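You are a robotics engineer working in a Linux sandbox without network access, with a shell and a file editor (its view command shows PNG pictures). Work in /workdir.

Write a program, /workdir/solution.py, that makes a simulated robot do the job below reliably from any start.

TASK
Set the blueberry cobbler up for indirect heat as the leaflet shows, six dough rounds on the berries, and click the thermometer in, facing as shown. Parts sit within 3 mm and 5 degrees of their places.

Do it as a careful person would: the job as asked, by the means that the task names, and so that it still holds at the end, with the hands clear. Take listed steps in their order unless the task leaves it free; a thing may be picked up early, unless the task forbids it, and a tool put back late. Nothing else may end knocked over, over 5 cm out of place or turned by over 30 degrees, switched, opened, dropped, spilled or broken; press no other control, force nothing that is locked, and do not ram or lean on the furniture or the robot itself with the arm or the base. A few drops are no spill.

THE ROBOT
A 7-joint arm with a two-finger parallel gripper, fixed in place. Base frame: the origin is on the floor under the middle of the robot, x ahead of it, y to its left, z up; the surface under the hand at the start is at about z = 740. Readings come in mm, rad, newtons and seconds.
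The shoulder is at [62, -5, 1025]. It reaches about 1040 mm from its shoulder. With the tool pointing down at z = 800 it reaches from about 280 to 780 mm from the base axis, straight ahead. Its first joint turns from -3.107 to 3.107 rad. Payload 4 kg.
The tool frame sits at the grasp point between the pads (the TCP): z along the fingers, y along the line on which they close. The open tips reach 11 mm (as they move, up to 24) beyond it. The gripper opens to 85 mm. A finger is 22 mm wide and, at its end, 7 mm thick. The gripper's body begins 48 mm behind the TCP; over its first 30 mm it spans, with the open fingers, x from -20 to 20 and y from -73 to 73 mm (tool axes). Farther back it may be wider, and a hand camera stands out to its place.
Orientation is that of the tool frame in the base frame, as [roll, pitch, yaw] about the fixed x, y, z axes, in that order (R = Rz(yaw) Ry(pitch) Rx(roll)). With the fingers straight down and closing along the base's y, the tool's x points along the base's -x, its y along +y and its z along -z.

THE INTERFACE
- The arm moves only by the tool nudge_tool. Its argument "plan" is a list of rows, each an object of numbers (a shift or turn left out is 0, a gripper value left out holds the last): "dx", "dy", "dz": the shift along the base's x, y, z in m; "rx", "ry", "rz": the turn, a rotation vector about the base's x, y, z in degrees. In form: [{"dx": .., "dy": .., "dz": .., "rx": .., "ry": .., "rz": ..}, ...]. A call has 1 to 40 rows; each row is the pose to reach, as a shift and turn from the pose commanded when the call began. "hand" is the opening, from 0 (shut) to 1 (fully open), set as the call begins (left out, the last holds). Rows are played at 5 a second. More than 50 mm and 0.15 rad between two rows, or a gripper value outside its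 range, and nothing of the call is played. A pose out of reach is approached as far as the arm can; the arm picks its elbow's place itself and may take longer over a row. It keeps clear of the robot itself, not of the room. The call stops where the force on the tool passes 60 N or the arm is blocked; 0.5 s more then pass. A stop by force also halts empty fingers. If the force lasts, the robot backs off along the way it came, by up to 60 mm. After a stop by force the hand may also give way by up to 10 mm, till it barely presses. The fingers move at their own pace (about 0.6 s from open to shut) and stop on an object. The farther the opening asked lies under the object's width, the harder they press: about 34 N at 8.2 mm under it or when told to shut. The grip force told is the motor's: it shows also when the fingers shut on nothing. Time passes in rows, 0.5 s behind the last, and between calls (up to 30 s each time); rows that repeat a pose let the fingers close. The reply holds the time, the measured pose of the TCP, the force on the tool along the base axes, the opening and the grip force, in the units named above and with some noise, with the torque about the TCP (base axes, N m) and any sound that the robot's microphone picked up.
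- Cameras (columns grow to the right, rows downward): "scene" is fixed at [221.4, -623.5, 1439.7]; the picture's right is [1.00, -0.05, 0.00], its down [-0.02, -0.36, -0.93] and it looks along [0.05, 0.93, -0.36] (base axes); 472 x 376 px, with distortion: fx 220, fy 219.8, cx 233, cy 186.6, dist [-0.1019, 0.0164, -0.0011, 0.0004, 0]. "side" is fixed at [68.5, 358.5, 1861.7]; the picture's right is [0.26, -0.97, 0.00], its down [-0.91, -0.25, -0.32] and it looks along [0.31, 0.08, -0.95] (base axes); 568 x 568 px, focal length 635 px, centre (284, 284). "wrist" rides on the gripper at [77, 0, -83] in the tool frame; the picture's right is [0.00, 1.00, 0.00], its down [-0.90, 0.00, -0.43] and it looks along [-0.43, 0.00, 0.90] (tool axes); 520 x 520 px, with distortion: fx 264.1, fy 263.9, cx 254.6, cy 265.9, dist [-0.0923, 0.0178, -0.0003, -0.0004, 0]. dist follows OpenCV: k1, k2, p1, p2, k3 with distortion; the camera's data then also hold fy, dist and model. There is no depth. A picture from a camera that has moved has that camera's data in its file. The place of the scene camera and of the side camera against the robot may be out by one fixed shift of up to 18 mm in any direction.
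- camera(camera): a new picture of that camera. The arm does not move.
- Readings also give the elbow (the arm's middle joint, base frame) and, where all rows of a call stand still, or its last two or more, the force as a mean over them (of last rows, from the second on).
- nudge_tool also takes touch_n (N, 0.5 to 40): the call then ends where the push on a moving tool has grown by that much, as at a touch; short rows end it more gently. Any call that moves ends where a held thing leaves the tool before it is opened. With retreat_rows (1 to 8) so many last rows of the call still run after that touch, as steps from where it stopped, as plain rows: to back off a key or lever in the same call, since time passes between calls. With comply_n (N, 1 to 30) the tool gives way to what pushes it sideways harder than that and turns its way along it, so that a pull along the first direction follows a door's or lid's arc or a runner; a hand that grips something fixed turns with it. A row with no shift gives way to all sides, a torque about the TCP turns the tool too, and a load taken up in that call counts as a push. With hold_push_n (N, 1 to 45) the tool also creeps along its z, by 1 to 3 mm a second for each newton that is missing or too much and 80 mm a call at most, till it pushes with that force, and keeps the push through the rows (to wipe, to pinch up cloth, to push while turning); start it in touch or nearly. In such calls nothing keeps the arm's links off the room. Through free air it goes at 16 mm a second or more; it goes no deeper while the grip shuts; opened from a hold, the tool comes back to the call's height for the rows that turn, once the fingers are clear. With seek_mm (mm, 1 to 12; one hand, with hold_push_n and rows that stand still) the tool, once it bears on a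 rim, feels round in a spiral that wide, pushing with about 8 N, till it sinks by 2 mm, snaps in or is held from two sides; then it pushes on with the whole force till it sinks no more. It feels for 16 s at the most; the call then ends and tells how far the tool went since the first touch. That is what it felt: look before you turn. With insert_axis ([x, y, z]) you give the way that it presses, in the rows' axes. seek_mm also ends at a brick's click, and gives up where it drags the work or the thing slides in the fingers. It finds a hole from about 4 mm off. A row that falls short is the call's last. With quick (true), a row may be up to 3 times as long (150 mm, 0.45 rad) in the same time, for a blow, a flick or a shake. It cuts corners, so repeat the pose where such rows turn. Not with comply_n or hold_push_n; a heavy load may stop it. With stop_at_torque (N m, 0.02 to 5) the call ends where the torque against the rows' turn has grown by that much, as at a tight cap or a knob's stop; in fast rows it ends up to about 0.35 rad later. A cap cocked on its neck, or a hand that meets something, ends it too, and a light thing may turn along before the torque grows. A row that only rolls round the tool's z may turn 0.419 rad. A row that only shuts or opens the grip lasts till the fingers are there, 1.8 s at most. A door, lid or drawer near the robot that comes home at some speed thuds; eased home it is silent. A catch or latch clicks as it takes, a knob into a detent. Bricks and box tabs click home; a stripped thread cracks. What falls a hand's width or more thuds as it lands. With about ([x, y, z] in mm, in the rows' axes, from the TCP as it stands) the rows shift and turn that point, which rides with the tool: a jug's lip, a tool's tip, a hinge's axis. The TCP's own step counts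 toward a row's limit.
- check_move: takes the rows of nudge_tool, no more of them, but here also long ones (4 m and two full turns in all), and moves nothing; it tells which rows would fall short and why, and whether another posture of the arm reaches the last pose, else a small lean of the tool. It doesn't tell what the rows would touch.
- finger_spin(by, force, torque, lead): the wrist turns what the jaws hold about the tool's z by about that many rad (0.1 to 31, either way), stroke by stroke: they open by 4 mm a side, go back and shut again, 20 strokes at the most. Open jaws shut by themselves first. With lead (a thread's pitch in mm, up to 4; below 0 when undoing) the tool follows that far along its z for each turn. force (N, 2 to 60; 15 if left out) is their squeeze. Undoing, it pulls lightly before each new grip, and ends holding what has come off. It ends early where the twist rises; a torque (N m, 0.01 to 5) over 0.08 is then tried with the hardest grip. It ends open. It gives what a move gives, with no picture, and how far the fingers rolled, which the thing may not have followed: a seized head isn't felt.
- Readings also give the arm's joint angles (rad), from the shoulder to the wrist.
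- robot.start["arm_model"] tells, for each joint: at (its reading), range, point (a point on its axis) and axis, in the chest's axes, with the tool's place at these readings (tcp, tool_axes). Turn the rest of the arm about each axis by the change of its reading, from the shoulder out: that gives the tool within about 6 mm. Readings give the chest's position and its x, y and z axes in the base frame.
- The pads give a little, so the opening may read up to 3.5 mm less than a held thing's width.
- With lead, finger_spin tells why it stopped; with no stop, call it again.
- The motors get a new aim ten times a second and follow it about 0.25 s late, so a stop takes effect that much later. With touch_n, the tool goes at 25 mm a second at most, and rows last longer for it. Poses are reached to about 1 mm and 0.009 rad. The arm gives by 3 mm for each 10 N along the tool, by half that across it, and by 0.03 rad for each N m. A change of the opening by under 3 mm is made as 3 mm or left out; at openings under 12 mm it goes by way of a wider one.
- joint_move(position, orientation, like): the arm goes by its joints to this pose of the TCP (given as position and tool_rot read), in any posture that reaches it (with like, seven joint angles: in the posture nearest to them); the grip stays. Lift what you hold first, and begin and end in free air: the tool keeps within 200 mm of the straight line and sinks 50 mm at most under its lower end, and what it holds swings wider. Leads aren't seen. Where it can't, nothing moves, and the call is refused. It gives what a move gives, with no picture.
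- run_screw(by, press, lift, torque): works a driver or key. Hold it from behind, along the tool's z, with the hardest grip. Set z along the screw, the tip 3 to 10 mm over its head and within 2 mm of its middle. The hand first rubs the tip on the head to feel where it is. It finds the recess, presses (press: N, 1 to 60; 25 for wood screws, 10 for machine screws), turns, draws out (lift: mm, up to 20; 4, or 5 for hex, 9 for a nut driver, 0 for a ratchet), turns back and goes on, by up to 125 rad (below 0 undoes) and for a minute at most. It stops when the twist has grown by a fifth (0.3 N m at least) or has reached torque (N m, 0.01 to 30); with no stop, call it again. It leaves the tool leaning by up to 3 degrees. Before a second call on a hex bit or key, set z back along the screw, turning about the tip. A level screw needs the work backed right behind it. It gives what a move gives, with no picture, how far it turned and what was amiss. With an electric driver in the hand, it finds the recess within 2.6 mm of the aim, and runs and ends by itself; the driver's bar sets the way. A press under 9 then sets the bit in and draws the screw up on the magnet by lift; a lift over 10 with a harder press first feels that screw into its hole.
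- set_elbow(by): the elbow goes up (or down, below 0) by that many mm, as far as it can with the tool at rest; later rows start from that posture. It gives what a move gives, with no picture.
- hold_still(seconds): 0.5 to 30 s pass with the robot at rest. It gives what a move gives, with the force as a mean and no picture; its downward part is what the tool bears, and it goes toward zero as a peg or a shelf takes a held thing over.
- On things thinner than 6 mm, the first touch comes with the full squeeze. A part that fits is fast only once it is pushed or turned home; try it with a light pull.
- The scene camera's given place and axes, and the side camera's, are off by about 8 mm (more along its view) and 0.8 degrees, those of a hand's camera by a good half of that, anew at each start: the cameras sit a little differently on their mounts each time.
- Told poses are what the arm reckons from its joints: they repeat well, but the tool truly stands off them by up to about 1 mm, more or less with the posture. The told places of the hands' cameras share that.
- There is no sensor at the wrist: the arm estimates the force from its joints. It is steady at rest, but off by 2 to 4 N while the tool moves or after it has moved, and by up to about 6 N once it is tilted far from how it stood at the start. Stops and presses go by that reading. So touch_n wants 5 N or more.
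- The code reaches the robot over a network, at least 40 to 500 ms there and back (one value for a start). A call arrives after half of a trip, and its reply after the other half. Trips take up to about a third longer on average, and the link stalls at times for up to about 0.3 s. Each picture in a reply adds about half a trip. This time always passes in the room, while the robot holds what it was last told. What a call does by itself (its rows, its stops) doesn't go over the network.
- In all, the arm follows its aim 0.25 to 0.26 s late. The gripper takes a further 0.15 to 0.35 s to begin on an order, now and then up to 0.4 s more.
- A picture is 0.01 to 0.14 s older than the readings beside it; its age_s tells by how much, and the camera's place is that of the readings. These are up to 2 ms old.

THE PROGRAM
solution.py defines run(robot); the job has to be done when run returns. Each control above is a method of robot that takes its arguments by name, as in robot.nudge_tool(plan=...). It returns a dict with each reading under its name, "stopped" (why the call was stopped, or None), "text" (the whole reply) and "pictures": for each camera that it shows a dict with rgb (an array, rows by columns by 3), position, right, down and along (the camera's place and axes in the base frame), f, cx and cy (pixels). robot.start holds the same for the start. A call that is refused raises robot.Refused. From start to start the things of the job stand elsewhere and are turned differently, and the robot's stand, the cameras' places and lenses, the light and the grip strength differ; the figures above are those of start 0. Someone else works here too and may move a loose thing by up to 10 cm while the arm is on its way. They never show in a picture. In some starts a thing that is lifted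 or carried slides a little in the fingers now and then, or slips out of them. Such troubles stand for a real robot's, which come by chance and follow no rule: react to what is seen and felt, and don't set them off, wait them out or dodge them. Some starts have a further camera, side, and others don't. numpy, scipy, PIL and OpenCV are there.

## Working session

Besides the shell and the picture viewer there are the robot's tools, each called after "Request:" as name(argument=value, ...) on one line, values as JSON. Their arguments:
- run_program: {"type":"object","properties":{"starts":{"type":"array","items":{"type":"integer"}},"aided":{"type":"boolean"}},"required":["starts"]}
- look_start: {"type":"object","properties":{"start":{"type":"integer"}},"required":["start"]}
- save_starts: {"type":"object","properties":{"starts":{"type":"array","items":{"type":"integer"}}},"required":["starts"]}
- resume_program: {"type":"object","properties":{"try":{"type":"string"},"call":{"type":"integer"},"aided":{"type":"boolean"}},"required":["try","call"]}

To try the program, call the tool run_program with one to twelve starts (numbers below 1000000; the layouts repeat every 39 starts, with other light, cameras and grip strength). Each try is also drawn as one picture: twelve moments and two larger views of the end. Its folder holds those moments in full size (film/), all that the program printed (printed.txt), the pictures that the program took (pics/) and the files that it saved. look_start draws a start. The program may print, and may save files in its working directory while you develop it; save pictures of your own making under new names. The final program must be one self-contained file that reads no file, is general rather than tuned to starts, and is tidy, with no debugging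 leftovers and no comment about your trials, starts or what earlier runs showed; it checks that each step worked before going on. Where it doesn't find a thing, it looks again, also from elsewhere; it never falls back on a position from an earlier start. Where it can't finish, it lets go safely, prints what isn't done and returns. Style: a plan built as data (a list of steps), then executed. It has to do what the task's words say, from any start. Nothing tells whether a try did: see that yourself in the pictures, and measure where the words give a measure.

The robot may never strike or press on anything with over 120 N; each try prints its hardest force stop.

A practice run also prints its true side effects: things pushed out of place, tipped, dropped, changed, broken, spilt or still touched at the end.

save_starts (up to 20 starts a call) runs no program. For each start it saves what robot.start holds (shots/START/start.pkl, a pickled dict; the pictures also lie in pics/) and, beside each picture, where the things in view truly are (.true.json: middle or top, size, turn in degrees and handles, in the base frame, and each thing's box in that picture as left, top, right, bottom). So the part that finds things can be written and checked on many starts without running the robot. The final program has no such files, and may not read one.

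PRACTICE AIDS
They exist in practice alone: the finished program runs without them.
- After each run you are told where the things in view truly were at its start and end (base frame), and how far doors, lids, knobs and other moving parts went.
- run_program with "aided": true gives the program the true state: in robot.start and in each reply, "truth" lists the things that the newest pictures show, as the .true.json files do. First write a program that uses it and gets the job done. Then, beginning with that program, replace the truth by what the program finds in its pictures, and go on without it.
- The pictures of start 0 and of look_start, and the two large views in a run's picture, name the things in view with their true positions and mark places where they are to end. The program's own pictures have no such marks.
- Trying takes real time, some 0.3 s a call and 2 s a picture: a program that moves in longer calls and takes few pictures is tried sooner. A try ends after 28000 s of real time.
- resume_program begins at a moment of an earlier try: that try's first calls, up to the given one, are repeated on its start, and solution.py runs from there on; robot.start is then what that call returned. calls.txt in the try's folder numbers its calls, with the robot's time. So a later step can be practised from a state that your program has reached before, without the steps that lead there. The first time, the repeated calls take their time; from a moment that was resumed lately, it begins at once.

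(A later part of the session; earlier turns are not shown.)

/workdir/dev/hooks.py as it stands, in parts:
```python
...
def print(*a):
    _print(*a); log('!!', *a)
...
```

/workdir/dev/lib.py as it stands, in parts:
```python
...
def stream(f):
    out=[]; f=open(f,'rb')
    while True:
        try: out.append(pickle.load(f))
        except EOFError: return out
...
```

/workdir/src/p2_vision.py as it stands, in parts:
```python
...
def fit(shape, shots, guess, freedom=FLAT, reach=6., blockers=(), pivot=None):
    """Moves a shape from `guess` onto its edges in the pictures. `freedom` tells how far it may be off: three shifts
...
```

```bash
cd /workdir
python3 - <<'E'
import sys; sys.path.insert(0,'/workdir/dev')
from lib import *
D=stream('/workdir/runs/022_start3/shots.pkl'); print([t for t in D[-1]['truth'] if 'round' in t['name']][0])
print({k for d in D for t in d['truth'] for k in t})
E
sed -n '/== the front left/,/== the front right/p' runs/022_start3/log.txt | grep -v "seek\|way\|grate" | cut -c1-150; sed -n '/== the last/,$p' runs/022_start35/log.txt | grep -v "seek\|way\|grate" | cut -c1-150;  sed -n '/== the thermo/,$p' runs/022_start3/log.txt | grep "press\|poke\|snap\|shut" | cut -c1-100 | tr '\n' ';' | sed 's/  press//g'
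```

```text
{'name': 'dough round', 'centre': [522.0, -422.0, 835.0], 'size': [44.0, 44.0, 20.0], 'yaw': -43.0, 'tilt': 2, 'foot_top_z': [824.0, 846.0]}
{'size', 'foot_top_z', 'yaw', 'name', 'handles', 'tilt', 'centre'}
== the front left dough round t 350.60
  #54 top dough round [ 583.8 -181.2  745.6] tilt 13.9 err [-2.1 -0.4 -0.7] yaw 0.0 truetilt 20
  grip dough round lean 0 (0.00 0.82)
  near 0.40 (0.69 0.99)
  #55 near dough round [ 583.4 -180.9  745.7] tilt 17.4 err [-2.1 -0.5 -0.8] yaw 0.0 truetilt 20
    nudge 368.80 stopped in row 3: the held thing left the tool; th ()  (0.73 0.00) (0.70 0.60 1.80) 39.70 0.50
  shut 39.70 1.00 (0.70 0.50 1.80) [ 0.8 -0.6  0.1]
  lost 39.10 0.10
!! Trouble with the front left dough round: the dough round isn't in the fingers.
  #59 top dough round [ 583.2 -187.   746.8] tilt 25.0 err [-2.  -0.9 -0.1] yaw 0.0 truetilt 20
  grip dough round lean 0 (0.00 0.93)
  near 0.43 (1.17 0.29)
  #60 near dough round [ 583.6 -187.   746.6] tilt 25.0 err [-1.7 -0.9 -0.3] yaw 0.0 truetilt 20
    nudge 397.50 stopped in row 3: the held thing left the tool; th ()  (0.51 0.06) (1.70 -0.30 1.70) 38.90 0.90
  shut 38.90 0.50 (1.70 -0.40 1.80) [-0.7 -0.1  0. ]
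  lost 38.90 0.50
!! Trouble with the front left dough round: the dough round isn't in the fingers.
  #62 top dough round [ 582.9 -184.1  743.3] tilt 10.0 err [-1.  -1.4 -2.9] yaw 0.0 truetilt 19
  grip dough round lean 0 (0.00 0.83)
  near 0.75 (2.75 4.38)
  #63 near dough round [ 582.4 -184.   743.5] tilt 9.3 err [-1.5 -1.4 -2.6] yaw 0.0 truetilt 19
    nudge 417.60 stopped in row 3: the held thing left the tool; th ()  (0.62 0.00) (1.20 0.20 -0.20) 39.10 0.90
  shut 39.10 1.70 (1.30 0.30 0.00) [ 0.4 -0.1 -0.8]
  lowered [ 0.   0.5 -0.3] 1.80
  #64 down 0.46 1.34 err [-1.3  0.4 -2.8] yaw 0.0 truetilt 12
  #65 sits dough round (-56 -28) 0.52 miss 2.40 [ 0.  -2.4] err [-0.4  1.1  1.2] yaw 0.0 truetilt 2
  #67 top dough round [ 518.4 -425.6  823.2] tilt 8.8 err [-2.3  0.3 -1.9] yaw 0.0 truetilt 2
  grip dough round lean 45 (0.45 1.79)
  near 0.87 (4.96 0.62)
  #68 near dough round [ 518.1 -425.5  823. ] tilt 9.1 err [-2.6  0.3 -2.1] yaw 0.0 truetilt 2
  shut 37.70 2.40 (0.60 0.50 1.90) [0.3 0.1 0.2]
  lowered [-0.2 -0.5 -1.1] 1.40
  #69 down 0.37 -0.31 err [-1.3 -0.9 -0.8] yaw 0.0 truetilt 9
  #70 sits dough round (-56 -28) 0.54 miss 1.51 [ 0.8 -1.3] err [ 0.4 -0.8  1.2] yaw 0.0 truetilt 2
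== the front right dough round t 480.40
== the last look over the cobbler t 764.00
  #110 sits dough round (0 -28) 0.62 miss 3.15 [1.2 1.9] err [ 0.7  1.  -0.3] yaw 0.0 truetilt 0
  #112 top dough round [521.7 408.3 823. ] tilt 5.8 err [ 0.2  0.5 -2.1] yaw 0.0 truetilt 0
  grip dough round lean 35 (0.35 1.67)
  near 0.60 (1.00 0.08)
  #113 near dough round [521.2 408.  824.7] tilt 0.0 err [ 0.2  1.  -0.3] yaw 0.0 truetilt 0
  grip dough round lean 35 (0.35 1.69)
    nudge 796.10 stopped in row 3: the held thing left the tool; th ()  (0.65 0.26) (1.10 1.10 1.90) 38.70 0.90
    nudge 796.80 stopped in row 1: the held thing left the tool; th ()  (0.00 0.06) (1.30 1.20 1.90) 38.70 0.90
  shut 38.70 0.80 (1.20 1.20 1.60) [-0.3  0.3  0.2]
  lowered [ 0.  -0.4 -0.7] 1.30
  #114 down 0.57 0.18 err [-0.1  0.4 -0.3] yaw 0.0 truetilt 0
  #115 sits dough round (0 -28) 0.54 miss 1.75 [1.3 0.8] err [ 0.7  1.9 -0.3] yaw 0.0 truetilt 0
  #115 sits dough round (-56 -28) 0.74 miss 0.59 [ 0.1 -0.1] err [-0.3  0.3 -0.3] yaw 0.0 truetilt 0
== None t 812.40
!! Done.
  shut 46.10 41.60 (2.10 -0.40 1.70) [ 0.5 -0.5  0.5];  shut 13.90 41.80 (0.30 -0.20 0.20) [0.2 0.2 0.5]; 110.79 (-0.70 -0.80 7.60); 110.09 (-0.90 -0.30 10.30); 106.59 (-0.60 -1.30 7.00); 106.29 (-1.10 -0.50 11.20); 105.99 (-1.10 0.40 14.70); 105.59 (-1.50 0.60 16.80); 105.09 (-1.70 1.20 20.60); 104.69 (-1.80 0.90 22.60); 103.99 (-1.70 1.30 26.00);  poke True 3.48; 122.79 (-0.10 0.90 5.30); 123.19 (-0.50 0.40 9.50); 122.89 (-0.30 1.00 12.70); 122.79 (-0.70 1.50 16.20); 122.79 (-0.10 0.40 19.70); 122.69 (-0.10 1.50 23.50); 122.59 (-0.90 1.70 27.20); 122.39 (-0.80 1.70 30.70); 122.29 (-1.00 1.90 32.60); 122.29 (-1.20 2.80 36.30); 122.39 (-0.60 3.90 40.50); 121.99 (-0.60 4.40 43.00); 121.99 (-0.10 4.10 46.70); 121.89 (-1.00 5.10 50.50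); 121.79 (-0.80 5.20 53.90);  shut 13.90 41.20 (1.20 -1.50 1.90) [-0.4 -0.1 -0.1]; 110.19 (0.50 -0.70 6.10); 110.19 (-0.10 -0.20 9.30); 110.19 (-0.90 0.30 13.40); 110.09 (-1.30 1.00 17.30); 109.99 (-1.50 1.20 18.90);    nudge 774.90 None (heard: snap)  (0.22 0.21) (-1.20 1.10 18.70) 13.90 41.40; 107.99 (-1.20 1.10 18.70);
```

```bash
cd /workdir && ls && wc -l src/*
```

```text
build.py
dev
pics
runs
shots
solution.py
src
start0
  161 src/p1_geometry.py
  410 src/p2_vision.py
   46 src/p2z_calib.py
   86 src/p3_room.py
   79 src/p4_arm.py
  100 src/p5_parts.py
  192 src/p6_looking.py
  431 src/p7_job.py
   41 src/p8_plan.py
 1546 total
```

```bash
cd /workdir && cat src/p7_job.py
```

```text
# ---------------------------------------------------------------------------------------------------- handling

class NoGrip(Trouble):
    pass


# In the tool's frame, `taken` is the held thing's pose as the fingers shut, `offset` its pose after lasting slips, and
# `sag` how it hangs from there till it is set down. `origin` is where it lay.
Hold = namedtuple("Hold", "thing grip taken offset sag origin")
STACK = vec(-14, 0, 0)
BEARERS = {TRIVET.name: SHIELD_PART, DISH.name: TRIVET_PART, ROUND.name: DISH_PART}
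STANDING_HEIGHT = 45.


def cheapest(candidates, cost):
    """The three cheapest candidates that are possible at all, each after its cost."""
    priced = sorted(((cost(candidate), candidate) for candidate in candidates), key=itemgetter(0))
    return [pair for pair in priced[:3] if pair[0] < np.inf]


def ways(start, goal, hold):
    """Ways for the tool to bring a held thing over the goal: first those that keep it level, low ones first."""
    tool = inverse(hold.offset)
    spin = heading((goal @ tool)[:3, 1]) - heading((start @ tool)[:3, 1])
    righted = turn("z", -spin) @ goal
    righted[:3, 3] = place(start)
    if gap(start, righted)[1] < 30:
        start = righted
    height = max(start[2, 3], goal[2, 3])
    inward = unit((SHOULDER - (place(start) + place(goal)) / 2) * (1, 1, 0))
    timings = (0, 1), (.4, 1), (0, .6), (.3, .7)
    for extra, bow, total, (begin, end) in product((0, 20, 45, 80), (0, 60, -50, 130), both_ways(spin), timings):
        way = []
        for share in np.linspace(0, 1, 25):
            turned = np.clip((share - begin) / (end - begin), 0, 1)
            pose = turn("z", total * turned) @ blend(start, righted, turned)
            pose[:3, 3] = place(start) + share * (place(goal) - place(start) + 4 * (1 - share) * bow * inward)
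            pose[2, 3] = height + extra
            way.append(pose @ tool)
        yield way
    for extra in (20, 60, 110, 170, 230):
        ends = [joints_for(raised(pose @ tool, height + extra - pose[2, 3])) for pose in (start, goal)]
        way = [tool_at(joints) for joints in np.linspace(*ends, 25)]
        log("  by joints", extra, max(tilt(pose @ hold.offset) for pose in way))  #dev
        if hold.thing.small or max(tilt(pose @ hold.offset) for pose in way) < 15:
            yield way


class Job(Bench):
    def __init__(self, robot):
        super().__init__(robot)
        self.hold = None
        self.standing = False
        self.dial_up = False

    def choose(self, thing, grips, goals, limit=np.inf):
        """The easiest and roomiest grip and goal between which the thing can be carried; a goal that is tipped up
        counts against itself. The thing's pose is turned to suit the grip."""
        solids, options = self.solids(thing), []
        starts = [thing.pose @ spin for spin in thing.spins()]
        for grip in grips:
            taking = cheapest(starts, lambda start: risk(start @ grip.tool, grip.enter, solids)
                              + gap(start @ grip.tool, self.arm.pose)[1] / 1500)
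            leaving = taking and cheapest(goals, lambda goal: risk(goal @ grip.tool, grip.leave, solids)
                                          + max(goal[2, 0], 0))
            for (first, start), (last, goal) in product(taking, leaving):
                wrist = abs(joints_for(start @ grip.tool) - joints_for(goal @ grip.tool))[4:].sum()
                options.append((grip.cost + first + last + wrist / 30, grip, start, goal))
        for cost, grip, start, goal in sorted(options, key=itemgetter(0))[:25]:
            taken = inverse(grip.tool)
            hold = Hold(thing, grip, taken, taken, np.eye(4), start)
            if cost < limit and self.way_to(shift(z=20) @ goal, hold, shift(z=40) @ start @ grip.tool, 7.):
                thing.pose = start
                log("  grip", thing.name, "lean", round(tilt(grip.tool @ turn("x", 180))), (grip.cost, cost - grip.cost))  #dev
                return grip, goal
        raise NoGrip(f"there is no way to take the {thing.name}")

    def close_on(self, thing, grip):
        """From just above a thing, goes down round it and shuts the fingers."""
        tool = thing.pose @ grip.tool
        self.arm.go(backed(tool, 32))
        self.arm.follow([tool], 40, touch_n=8)
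        if gap(self.arm.pose, tool)[0] > 3:
            self.arm.go(backed(self.arm.pose, 50))
            raise Trouble(f"the fingers met something on the way to the {thing.name}")
        self.arm.set_opening(grip.shut)
        x, _, z = place(inverse(self.arm.pose) @ tool)
        taken = shift(x, 0, z) @ inverse(grip.tool)
        self.hold = Hold(thing, grip, taken, taken, np.eye(4), thing.pose)
        log("  shut", self.arm.opening, self.arm.reply["gripper_force"], self.arm.reply["wrist_force"], place(self.arm.pose) - place(tool))  #dev
        self.feel_hold()

    def hover(self, thing, grip):
        if abs(self.arm.opening - grip.enter) > 2:
            self.arm.set_opening(grip.enter)
        self.travel(backed(thing.pose @ grip.tool, 50))

    def take(self, thing, grips, goals, limit=np.inf):
        """Lifts a thing in a grip that suits one of the goals, and returns that goal."""
        shots = self.locate(thing)
        dev_truth("top", thing)  #dev
        grip, goal = self.choose(thing, grips, goals, limit)
        self.hover(thing, grip)
        shot = self.arm.shoot()
        near = fit(thing.part.shape, [shot], thing.pose, vec(10, 10, 3, 3, 3, 5))
        log("  near", near.support, gap(near.pose, thing.pose))  #dev
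        if near.support < thing.part.sure - .15 or gap(near.pose, thing.pose)[0] > (8 if thing.small else 4):
            raise Trouble(f"the {thing.name} isn't where it was")
        before = thing.pose
        if thing.small:
            thing.pose = self.sight(thing, [shot, *shots], thing.pose).pose
        dev_truth("near", thing)  #dev
        if gap(before, thing.pose)[1] > 5 or risk(thing.pose @ grip.tool, grip.enter, self.solids(thing)) == np.inf:
            grip, goal = self.choose(thing, grips, goals, limit)
            self.hover(thing, grip)
        self.close_on(thing, grip)
        self.arm.follow([shift(z=40) @ self.arm.pose], 60)
        self.see_hold()
        return goal

    def feel_hold(self):
        thing, grip, _, offset, sag, _ = self.hold
        thing.pose = self.arm.pose @ sag @ offset
        if not grip.reads[0] < self.arm.opening < grip.reads[1] or self.arm.reply["gripper_force"] < .7:
            log("  lost", self.arm.opening, self.arm.reply["gripper_force"])  #dev
            self.release()
            raise Trouble(f"the {thing.name} isn't in the fingers")

    def see_hold(self):
        """Checks that the thing is still held, and measures how it has sagged, slid and pitched in the fingers."""
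        self.feel_hold()
        thing, taken, offset = self.hold.thing, self.hold.taken, self.hold.offset
        if thing.part.slipping is None:
            return None
        shape, guesses, freedom, notice = thing.part.slipping
        shot, most = self.arm.shoot(), thing.part.sure - .25
        pinch = taken if thing.small else shift(z=fingertip(self.arm.opening) - 8)
        pivot, rest = self.arm.pose @ pinch, inverse(pinch) @ taken
        for guess in [np.eye(4), inverse(pinch) @ offset @ inverse(rest), *guesses]:
            seen = fit(shape, [shot], pivot @ guess @ rest, freedom, 5. if thing.small else 8., pivot=pivot)
            slip = inverse(pivot) @ seen.pose @ inverse(rest)
            step = np.r_[place(slip), rotation_between(np.eye(4), slip)]
            moved = (abs(step) > notice).any()
            worth = seen.support - .08 * moved - .002 * abs(step).sum()
            if worth > most:
                most = worth
                slid = pinch @ twist(step * moved * (notice < NEVER)) @ rest
                self.hold = self.hold._replace(offset=slid, sag=pinch @ slip @ rest @ inverse(slid))
                thing.pose = seen.pose
                dev_seen = seen.support, moved, step[:3], step[3:]  #dev
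        dev_hold(self, taken, locals().get("dev_seen"))  #dev
        return shot

    def way_to(self, goal, hold, tool, least=0.):
        """The first way from this pose of the tool that the arm can follow with room to spare, or else the roomiest."""
        solids = self.solids(hold.thing)
        points = np.vstack([apply(hold.sag @ hold.offset, surface(hold.thing.part.solids, 20)),
                            hand_points(max(hold.grip.shut, hold.grip.reads[0]))])
        best, most = None, least
        for way in ways(tool @ hold.offset, goal, hold):
            slack = max(min(0, ease(way[0]), ease(way[-1])) - .03, -.25)
            if any(ease(pose) < slack for pose in way):
                continue
            if abs(np.diff([joints_for(pose) for pose in way], axis=0)).max() > 1:
                continue
            room = clearances(swept(way, points), solids, 20.).min()
            if room > most:
                best, most = way, room
            if room > 13:
                break
        log("  way", most)  #dev
        return best

    def carry(self, goal):
        """Brings the held thing to a pose in free air, and looks at how it sits there."""
        for _ in range(3):
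            way = self.way_to(goal, self.hold, self.arm.pose)
            if way is None:
                break
            if all(gap(self.arm.pose, leg[-1])[0] < .5 or self.arm.follow(leg)
                   for leg in (way[:1], way[1:], [goal @ inverse(self.hold.offset)])):
                return self.see_hold()
            if "left" not in (self.arm.reply["stopped"] or ""):
                break
            self.see_hold()
        raise Trouble(f"the {self.hold.thing.name} couldn't be carried")

    def line_up(self, pose):
        """Brings the held thing exactly to a pose close by."""
        for _ in range(2):
            tool = pose @ inverse(self.hold.offset)
            if max(gap(self.arm.pose, tool)) > .4:
                self.arm.follow([tool], 60)

    def lower(self, goal):
        """Sets the held thing down from above the goal. A round that proves to have slid is moved over."""
        thing = self.hold.thing
        for _ in range(3):
            self.line_up(shift(z=8) @ goal)
            self.arm.follow([shift(z=-1 if thing.small else -3) @ goal @ inverse(self.hold.offset)], 40, touch_n=10)
            self.feel_hold()
            log("  lowered", place(self.arm.pose @ self.hold.offset) - place(goal), self.arm.reply["wrist_force"][2])  #dev
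            if thing.part is not ROUND_PART:
                break
            seen = fit(ROUND, [self.arm.shoot()], goal, FLAT * NO_SPIN, 12.)
            slide = (place(seen.pose) - place(goal)) @ np.cross(self.arm.pose[:3, 1], UP)
            log("  #%d down" % DEV["n"], seen.support, slide, true_of(thing, goal))  #dev
            if seen.support < .35 or abs(slide) < 2:
                break
            self.hold = self.hold._replace(offset=inverse(self.arm.pose) @ seen.pose)
            self.arm.follow([shift(z=6) @ self.arm.pose], 40)

    def release(self):
        grip, self.hold = self.hold.grip, None
        self.arm.set_opening(max(grip.leave, self.arm.opening + 3))
        self.arm.go(backed(self.arm.pose, 25), shift(z=35) @ backed(self.arm.pose, 25), speed=100)

    def move(self, thing, goals):
        goal = self.take(thing, thing.part.grips, goals)
        self.carry(shift(z=20) @ goal)
        self.lower(goal)
        self.release()

    def let_go(self):
        """After trouble: puts back what is still held, or else sets it down where it is."""
        if self.hold is None:
            return
        with suppress(Trouble):
            self.feel_hold()
            if gap(self.hold.thing.pose, self.hold.origin)[0] > 5:
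                self.carry(shift(z=20) @ self.hold.origin)
        if self.hold is not None:
            self.arm.follow([shift(z=self.table + 5 - self.hold.thing.pose[2, 3]) @ self.arm.pose], 40, touch_n=8)
            self.hold.thing.pose = self.arm.pose @ self.hold.offset
            with suppress(Trouble):
                self.release()

    # ------------------------------------------------------------------------------------------------ the stack

    def places_of(self, thing):
        """Where a thing belongs: going by the grate, and going by the part that bears it."""
        by_grate = self.grate.pose @ shift(*STACK + (*thing.spot, thing.part.levels[-1]))
        if thing.name not in BEARERS:
            return by_grate, by_grate
        bearer, = self.all_of(BEARERS[thing.name])
        by_bearer = level(bearer.turned_like(by_grate)) @ shift(*thing.spot)
        by_bearer[2, 3] = by_grate[2, 3]
        return by_grate, by_bearer

    def inspect(self):
        """Measures the grate and what is on top of it from straight above, and returns the things that are seen."""
        stacked = [thing for thing in self.things if thing.spot is not None]
        covers = [(thing.pose, (92, 64, 50)) for thing in stacked if thing.part is DISH_PART]
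        centre = apply(self.grate.pose, STACK + GRATE_TOP * UP)
        shot = self.view(centre, 300, wrap(yaw(self.front()) + 90 - bearing(centre)))
        frame = GRATE._replace(edges=GRATE.edges[:1]) if stacked else GRATE
        grate = fit(frame, [shot], self.grate.pose, FLAT, 5., covers)
        log("  grate", grate.support, gap(grate.pose, self.grate.pose))  #dev
        if grate.support < GRATE_PART.sure:
            grate = best_fit(frame, [shot], search(frame, [shot], place(self.grate.pose), 120, 3))
            if grate.support < GRATE_PART.sure + .2:
                raise Trouble("the grate doesn't show clearly")
        self.grate.pose = level(Thing(GRATE_PART, grate.pose).turned_like(self.grate.pose))
        seen, highest = [], max((thing.part.levels[-1] for thing in stacked), default=0)
        for thing in stacked:
            if thing.part.levels[-1] < highest and thing.part is not DISH_PART:
                continue
            guess = shift(z=self.table + thing.part.levels[-1] - thing.pose[2, 3]) @ level(thing.pose)
            sighting = fit(ROUND, [shot], guess, FLAT * NO_SPIN) if thing.small else self.sight(thing, [shot], guess)
            if sighting.support > thing.part.sure - .1:
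                thing.pose = sighting.pose
                seen.append(thing)
            dev_inspect(self, thing, sighting)  #dev
        return seen

    def miss(self, thing):
        """How far a thing is off its places at worst; the dish is judged where the rounds will lie."""
        points = list(product((-56, 56), (-28, 28), [0])) if thing.part is DISH_PART else [(0, 0, 0)]
        misses = []
        for goal in self.places_of(thing):
            pose = thing.turned_like(goal)
            if abs(pose[2, 3] - goal[2, 3]) > 4 or gap(pose, goal)[1] > 4 and not thing.small:
                return np.inf
            misses.append(np.linalg.norm((apply(pose, points) - apply(goal, points))[:, :2], axis=1).max())
        return max(misses)

    def stack(self, part, spot=(0, 0)):
        """Puts a part in its place on the grate, and corrects it till it is seen to sit well."""
        thing = next((thing for thing in self.all_of(part) if thing.spot == spot), None)
        if thing is None:
            thing = max((thing for thing in self.all_of(part) if thing.spot is None), key=self.elbow_room)
            thing.spot = spot
        trim = np.zeros(3)
        for limit in (2.2, 2.3, 2.5, 2.7):
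            goal = blend(*self.places_of(thing), .6)
            self.move(thing, [shift(*trim) @ goal @ spin for spin in thing.spins()])
            if thing in self.inspect():
                if self.miss(thing) < limit:
                    return
                if self.miss(thing) < 4:
                    trim[:2] += (place(blend(*self.places_of(thing), .6)) - place(thing.pose))[:2] / 2
        raise Trouble(f"the {thing.name} doesn't come to sit in its place")

    def elbow_room(self, thing):
        others = [solid for other in self.things if other is not thing and other.part is not BOARD_PART
                  for solid in other.solids()]
        return clearances(thing.top(), others, 100.).min()

    # ------------------------------------------------------------------------------------------------ the thermometer

    def lay_aside(self, thing):
        """Lays the thermometer flat on a free part of the table, turned so that it can be taken to stand it up."""
        solids = self.solids(thing)
        centre = vec(*place(self.grate.pose)[:2], self.table + thing.part.levels[0])
        spots = [centre + (x, y, 0) for x in range(-560, 561, 35) for y in range(-560, 561, 35)]
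        spots = [spot for spot in spots if cv2.pointPolygonTest(self.area, tuple(spot[:2]), True) > 35]
        spots.sort(key=lambda spot: abs(np.linalg.norm(spot - SHOULDER) - 650) / 20 - clearances(spot, solids[1:], 80.).min())
        poses = [shift(*spot) @ turn("z", bearing(spot) + angle) for spot in spots[:24] for angle in range(-90, 91, 30)]
        body, grip = surface(thing.part.solids, 12), STANDING_GRIPS[0]
        poses = [pose for pose in poses if clearances(apply(pose, body), solids[1:]).min() > 10]
        poses.sort(key=lambda pose: risk(pose @ grip.tool, grip.enter, solids))
        goals = [shift(z=23 * sine(angle)) @ pose @ turn("y", -angle) for pose in poses[:14] for angle in (0, 12, 24)]
        if not goals:
            raise Trouble("there is no free place for the thermometer")
        self.move(thing, goals)

    def clear_parts(self):
        """Takes the thermometer away where it leans on a part that is to be lifted."""
        thing, = self.all_of(THERMOMETER_PART)
        parts = [solid for other in self.things if other.part.grips and not other.small for solid in other.solids()]
        if tilt(thing.pose) > 15 and clearances(surface(thing.solids(), 8), parts).min() < 8:
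            self.lay_aside(thing)

    def in_socket(self, angle):
        """The thermometer standing loosely in the socket, its top side facing this way from the grate's x."""
        return self.grate.pose @ shift(*SOCKET_PLACE + STANDING_HEIGHT * UP) @ turn("z", angle) @ UPRIGHT

    def turn_to_front(self, standing):
        """The easiest way to turn the standing thermometer's dial to the front: how easy, the grip and the turn."""
        spin = yaw(self.grate.pose) + (-90 if self.dial_up else 90) - heading(standing[:3, 2])
        options = []
        for grip, total in product(FACE_GRIPS, both_ways(spin)):
            poses = [about(place(standing), turn("z", angle)) @ standing for angle in np.linspace(0, total, 19)]
            slack = min(.3, ease(backed(standing @ grip.tool, 50)), *(ease(pose @ grip.tool) for pose in poses))
            options.append((slack - grip.cost / 2 - abs(total) / 2000, grip, poses))
        return max(options, key=itemgetter(0))

    def standing_goals(self):
        return [pose for pose in map(self.in_socket, range(0, 360, 10)) if self.turn_to_front(pose)[0] > -.15]

    def stand_thermometer(self, thing):
        """Takes the lying thermometer by its rim and stands its peg in the socket, feeling for the hole if need be."""
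        goals = self.standing_goals()
        try:
            goal = self.take(thing, STANDING_GRIPS, goals, 2.5)
        except NoGrip:
            self.lay_aside(thing)
            goal = self.take(thing, STANDING_GRIPS, goals)
        shot = self.carry(shift(z=24) @ goal)
        self.dial_up = shows_print(shot, thing.pose)
        if self.turn_to_front(goal)[0] < -.15:
            raise Trouble("the thermometer's other side is up")
        expected = self.grate.pose @ shift(*SOCKET_PLACE)
        socket = fit(SOCKET, [shot], expected, vec(2, 2, .01, .01, .01, .01))
        log("  socket", socket.support, place(socket.pose) - place(expected), self.dial_up)  #dev
        if socket.support > .5:
            goal = shift(*place(socket.pose) - place(expected)) @ goal
        for aside in (0, 0, 3, -3, 6, -6):
            aim = goal @ shift(z=aside)
            self.line_up(shift(z=15) @ aim)
            self.arm.follow([aim @ inverse(self.hold.offset)], 12, touch_n=7)
            self.see_hold()
            tip = apply(thing.pose, (55, 0, 0)) - apply(goal, (STANDING_HEIGHT, 0, 0))
            log("  tip", tip, tilt(thing.pose @ inverse(UPRIGHT)))  #dev
            if np.hypot(*tip[:2]) < 6 and tip[2] < -5.5 and tilt(thing.pose @ inverse(UPRIGHT)) < 12:
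                self.release()
                thing.pose = goal
                return
            self.arm.go(shift(z=20) @ self.arm.pose, speed=60)
            self.see_hold()
        raise Trouble("the thermometer doesn't go into the socket")

    def press(self, depth, force):
        """Pushes down step by step, by `depth` and with `force` at most, and tells whether it clicked."""
        floor = self.arm.pose[2, 3] - depth
        for _ in range(30):
            self.arm.nudge([shift(z=-2) @ self.arm.pose] * 2)
            log("  press", self.arm.pose[2, 3] - self.table, self.arm.reply["wrist_force"])  #dev
            if self.arm.heard_click():
                self.arm.nudge([shift(z=-1.5) @ self.arm.pose] * 2)
                return True
            if self.arm.reply["stopped"] or self.arm.reply["wrist_force"][2] > force or self.arm.pose[2, 3] < floor:
                break
        return False

    def poke_home(self, thing, grip):
        """Presses on the standing thermometer with the shut fingers, and tells whether it is home."""
        self.arm.set_opening(0)
        on_top = shift(z=16) @ thing.pose @ grip.tool
        self.travel(shift(z=25) @ on_top)
        touched = not self.arm.follow([shift(z=-14) @ on_top], 20, touch_n=8)
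        sunk = on_top[2, 3] - self.arm.pose[2, 3]
        log("  poke", touched, sunk)  #dev
        clicked = touched and self.press(22, 52)
        self.arm.go(shift(z=60) @ self.arm.pose)
        return clicked or touched and sunk > 3.5

    def click_in(self):
        """Stands the thermometer in the socket, turns its dial to the front and presses it home."""
        thing, = self.all_of(THERMOMETER_PART)
        if not self.standing:
            self.stand_thermometer(thing)
        self.standing = False
        _, grip, poses = self.turn_to_front(thing.pose)
        self.hover(thing, grip)
        self.close_on(thing, grip)
        self.arm.go(*[pose @ grip.tool for pose in poses])
        clicked = self.press(16, 24)
        self.release()
        thing.pose, self.standing = poses[-1], True
        if not clicked and not self.poke_home(thing, grip):
            raise Trouble("the thermometer doesn't click in")

    def look_over(self):
        """Checks the finished stack, and puts right a dough round that has been pushed aside."""
        seen = self.inspect()
        for thing in self.all_of(ROUND_PART):
            if thing not in seen or self.miss(thing) > 2.8:
                self.stack(ROUND_PART, thing.spot)
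```

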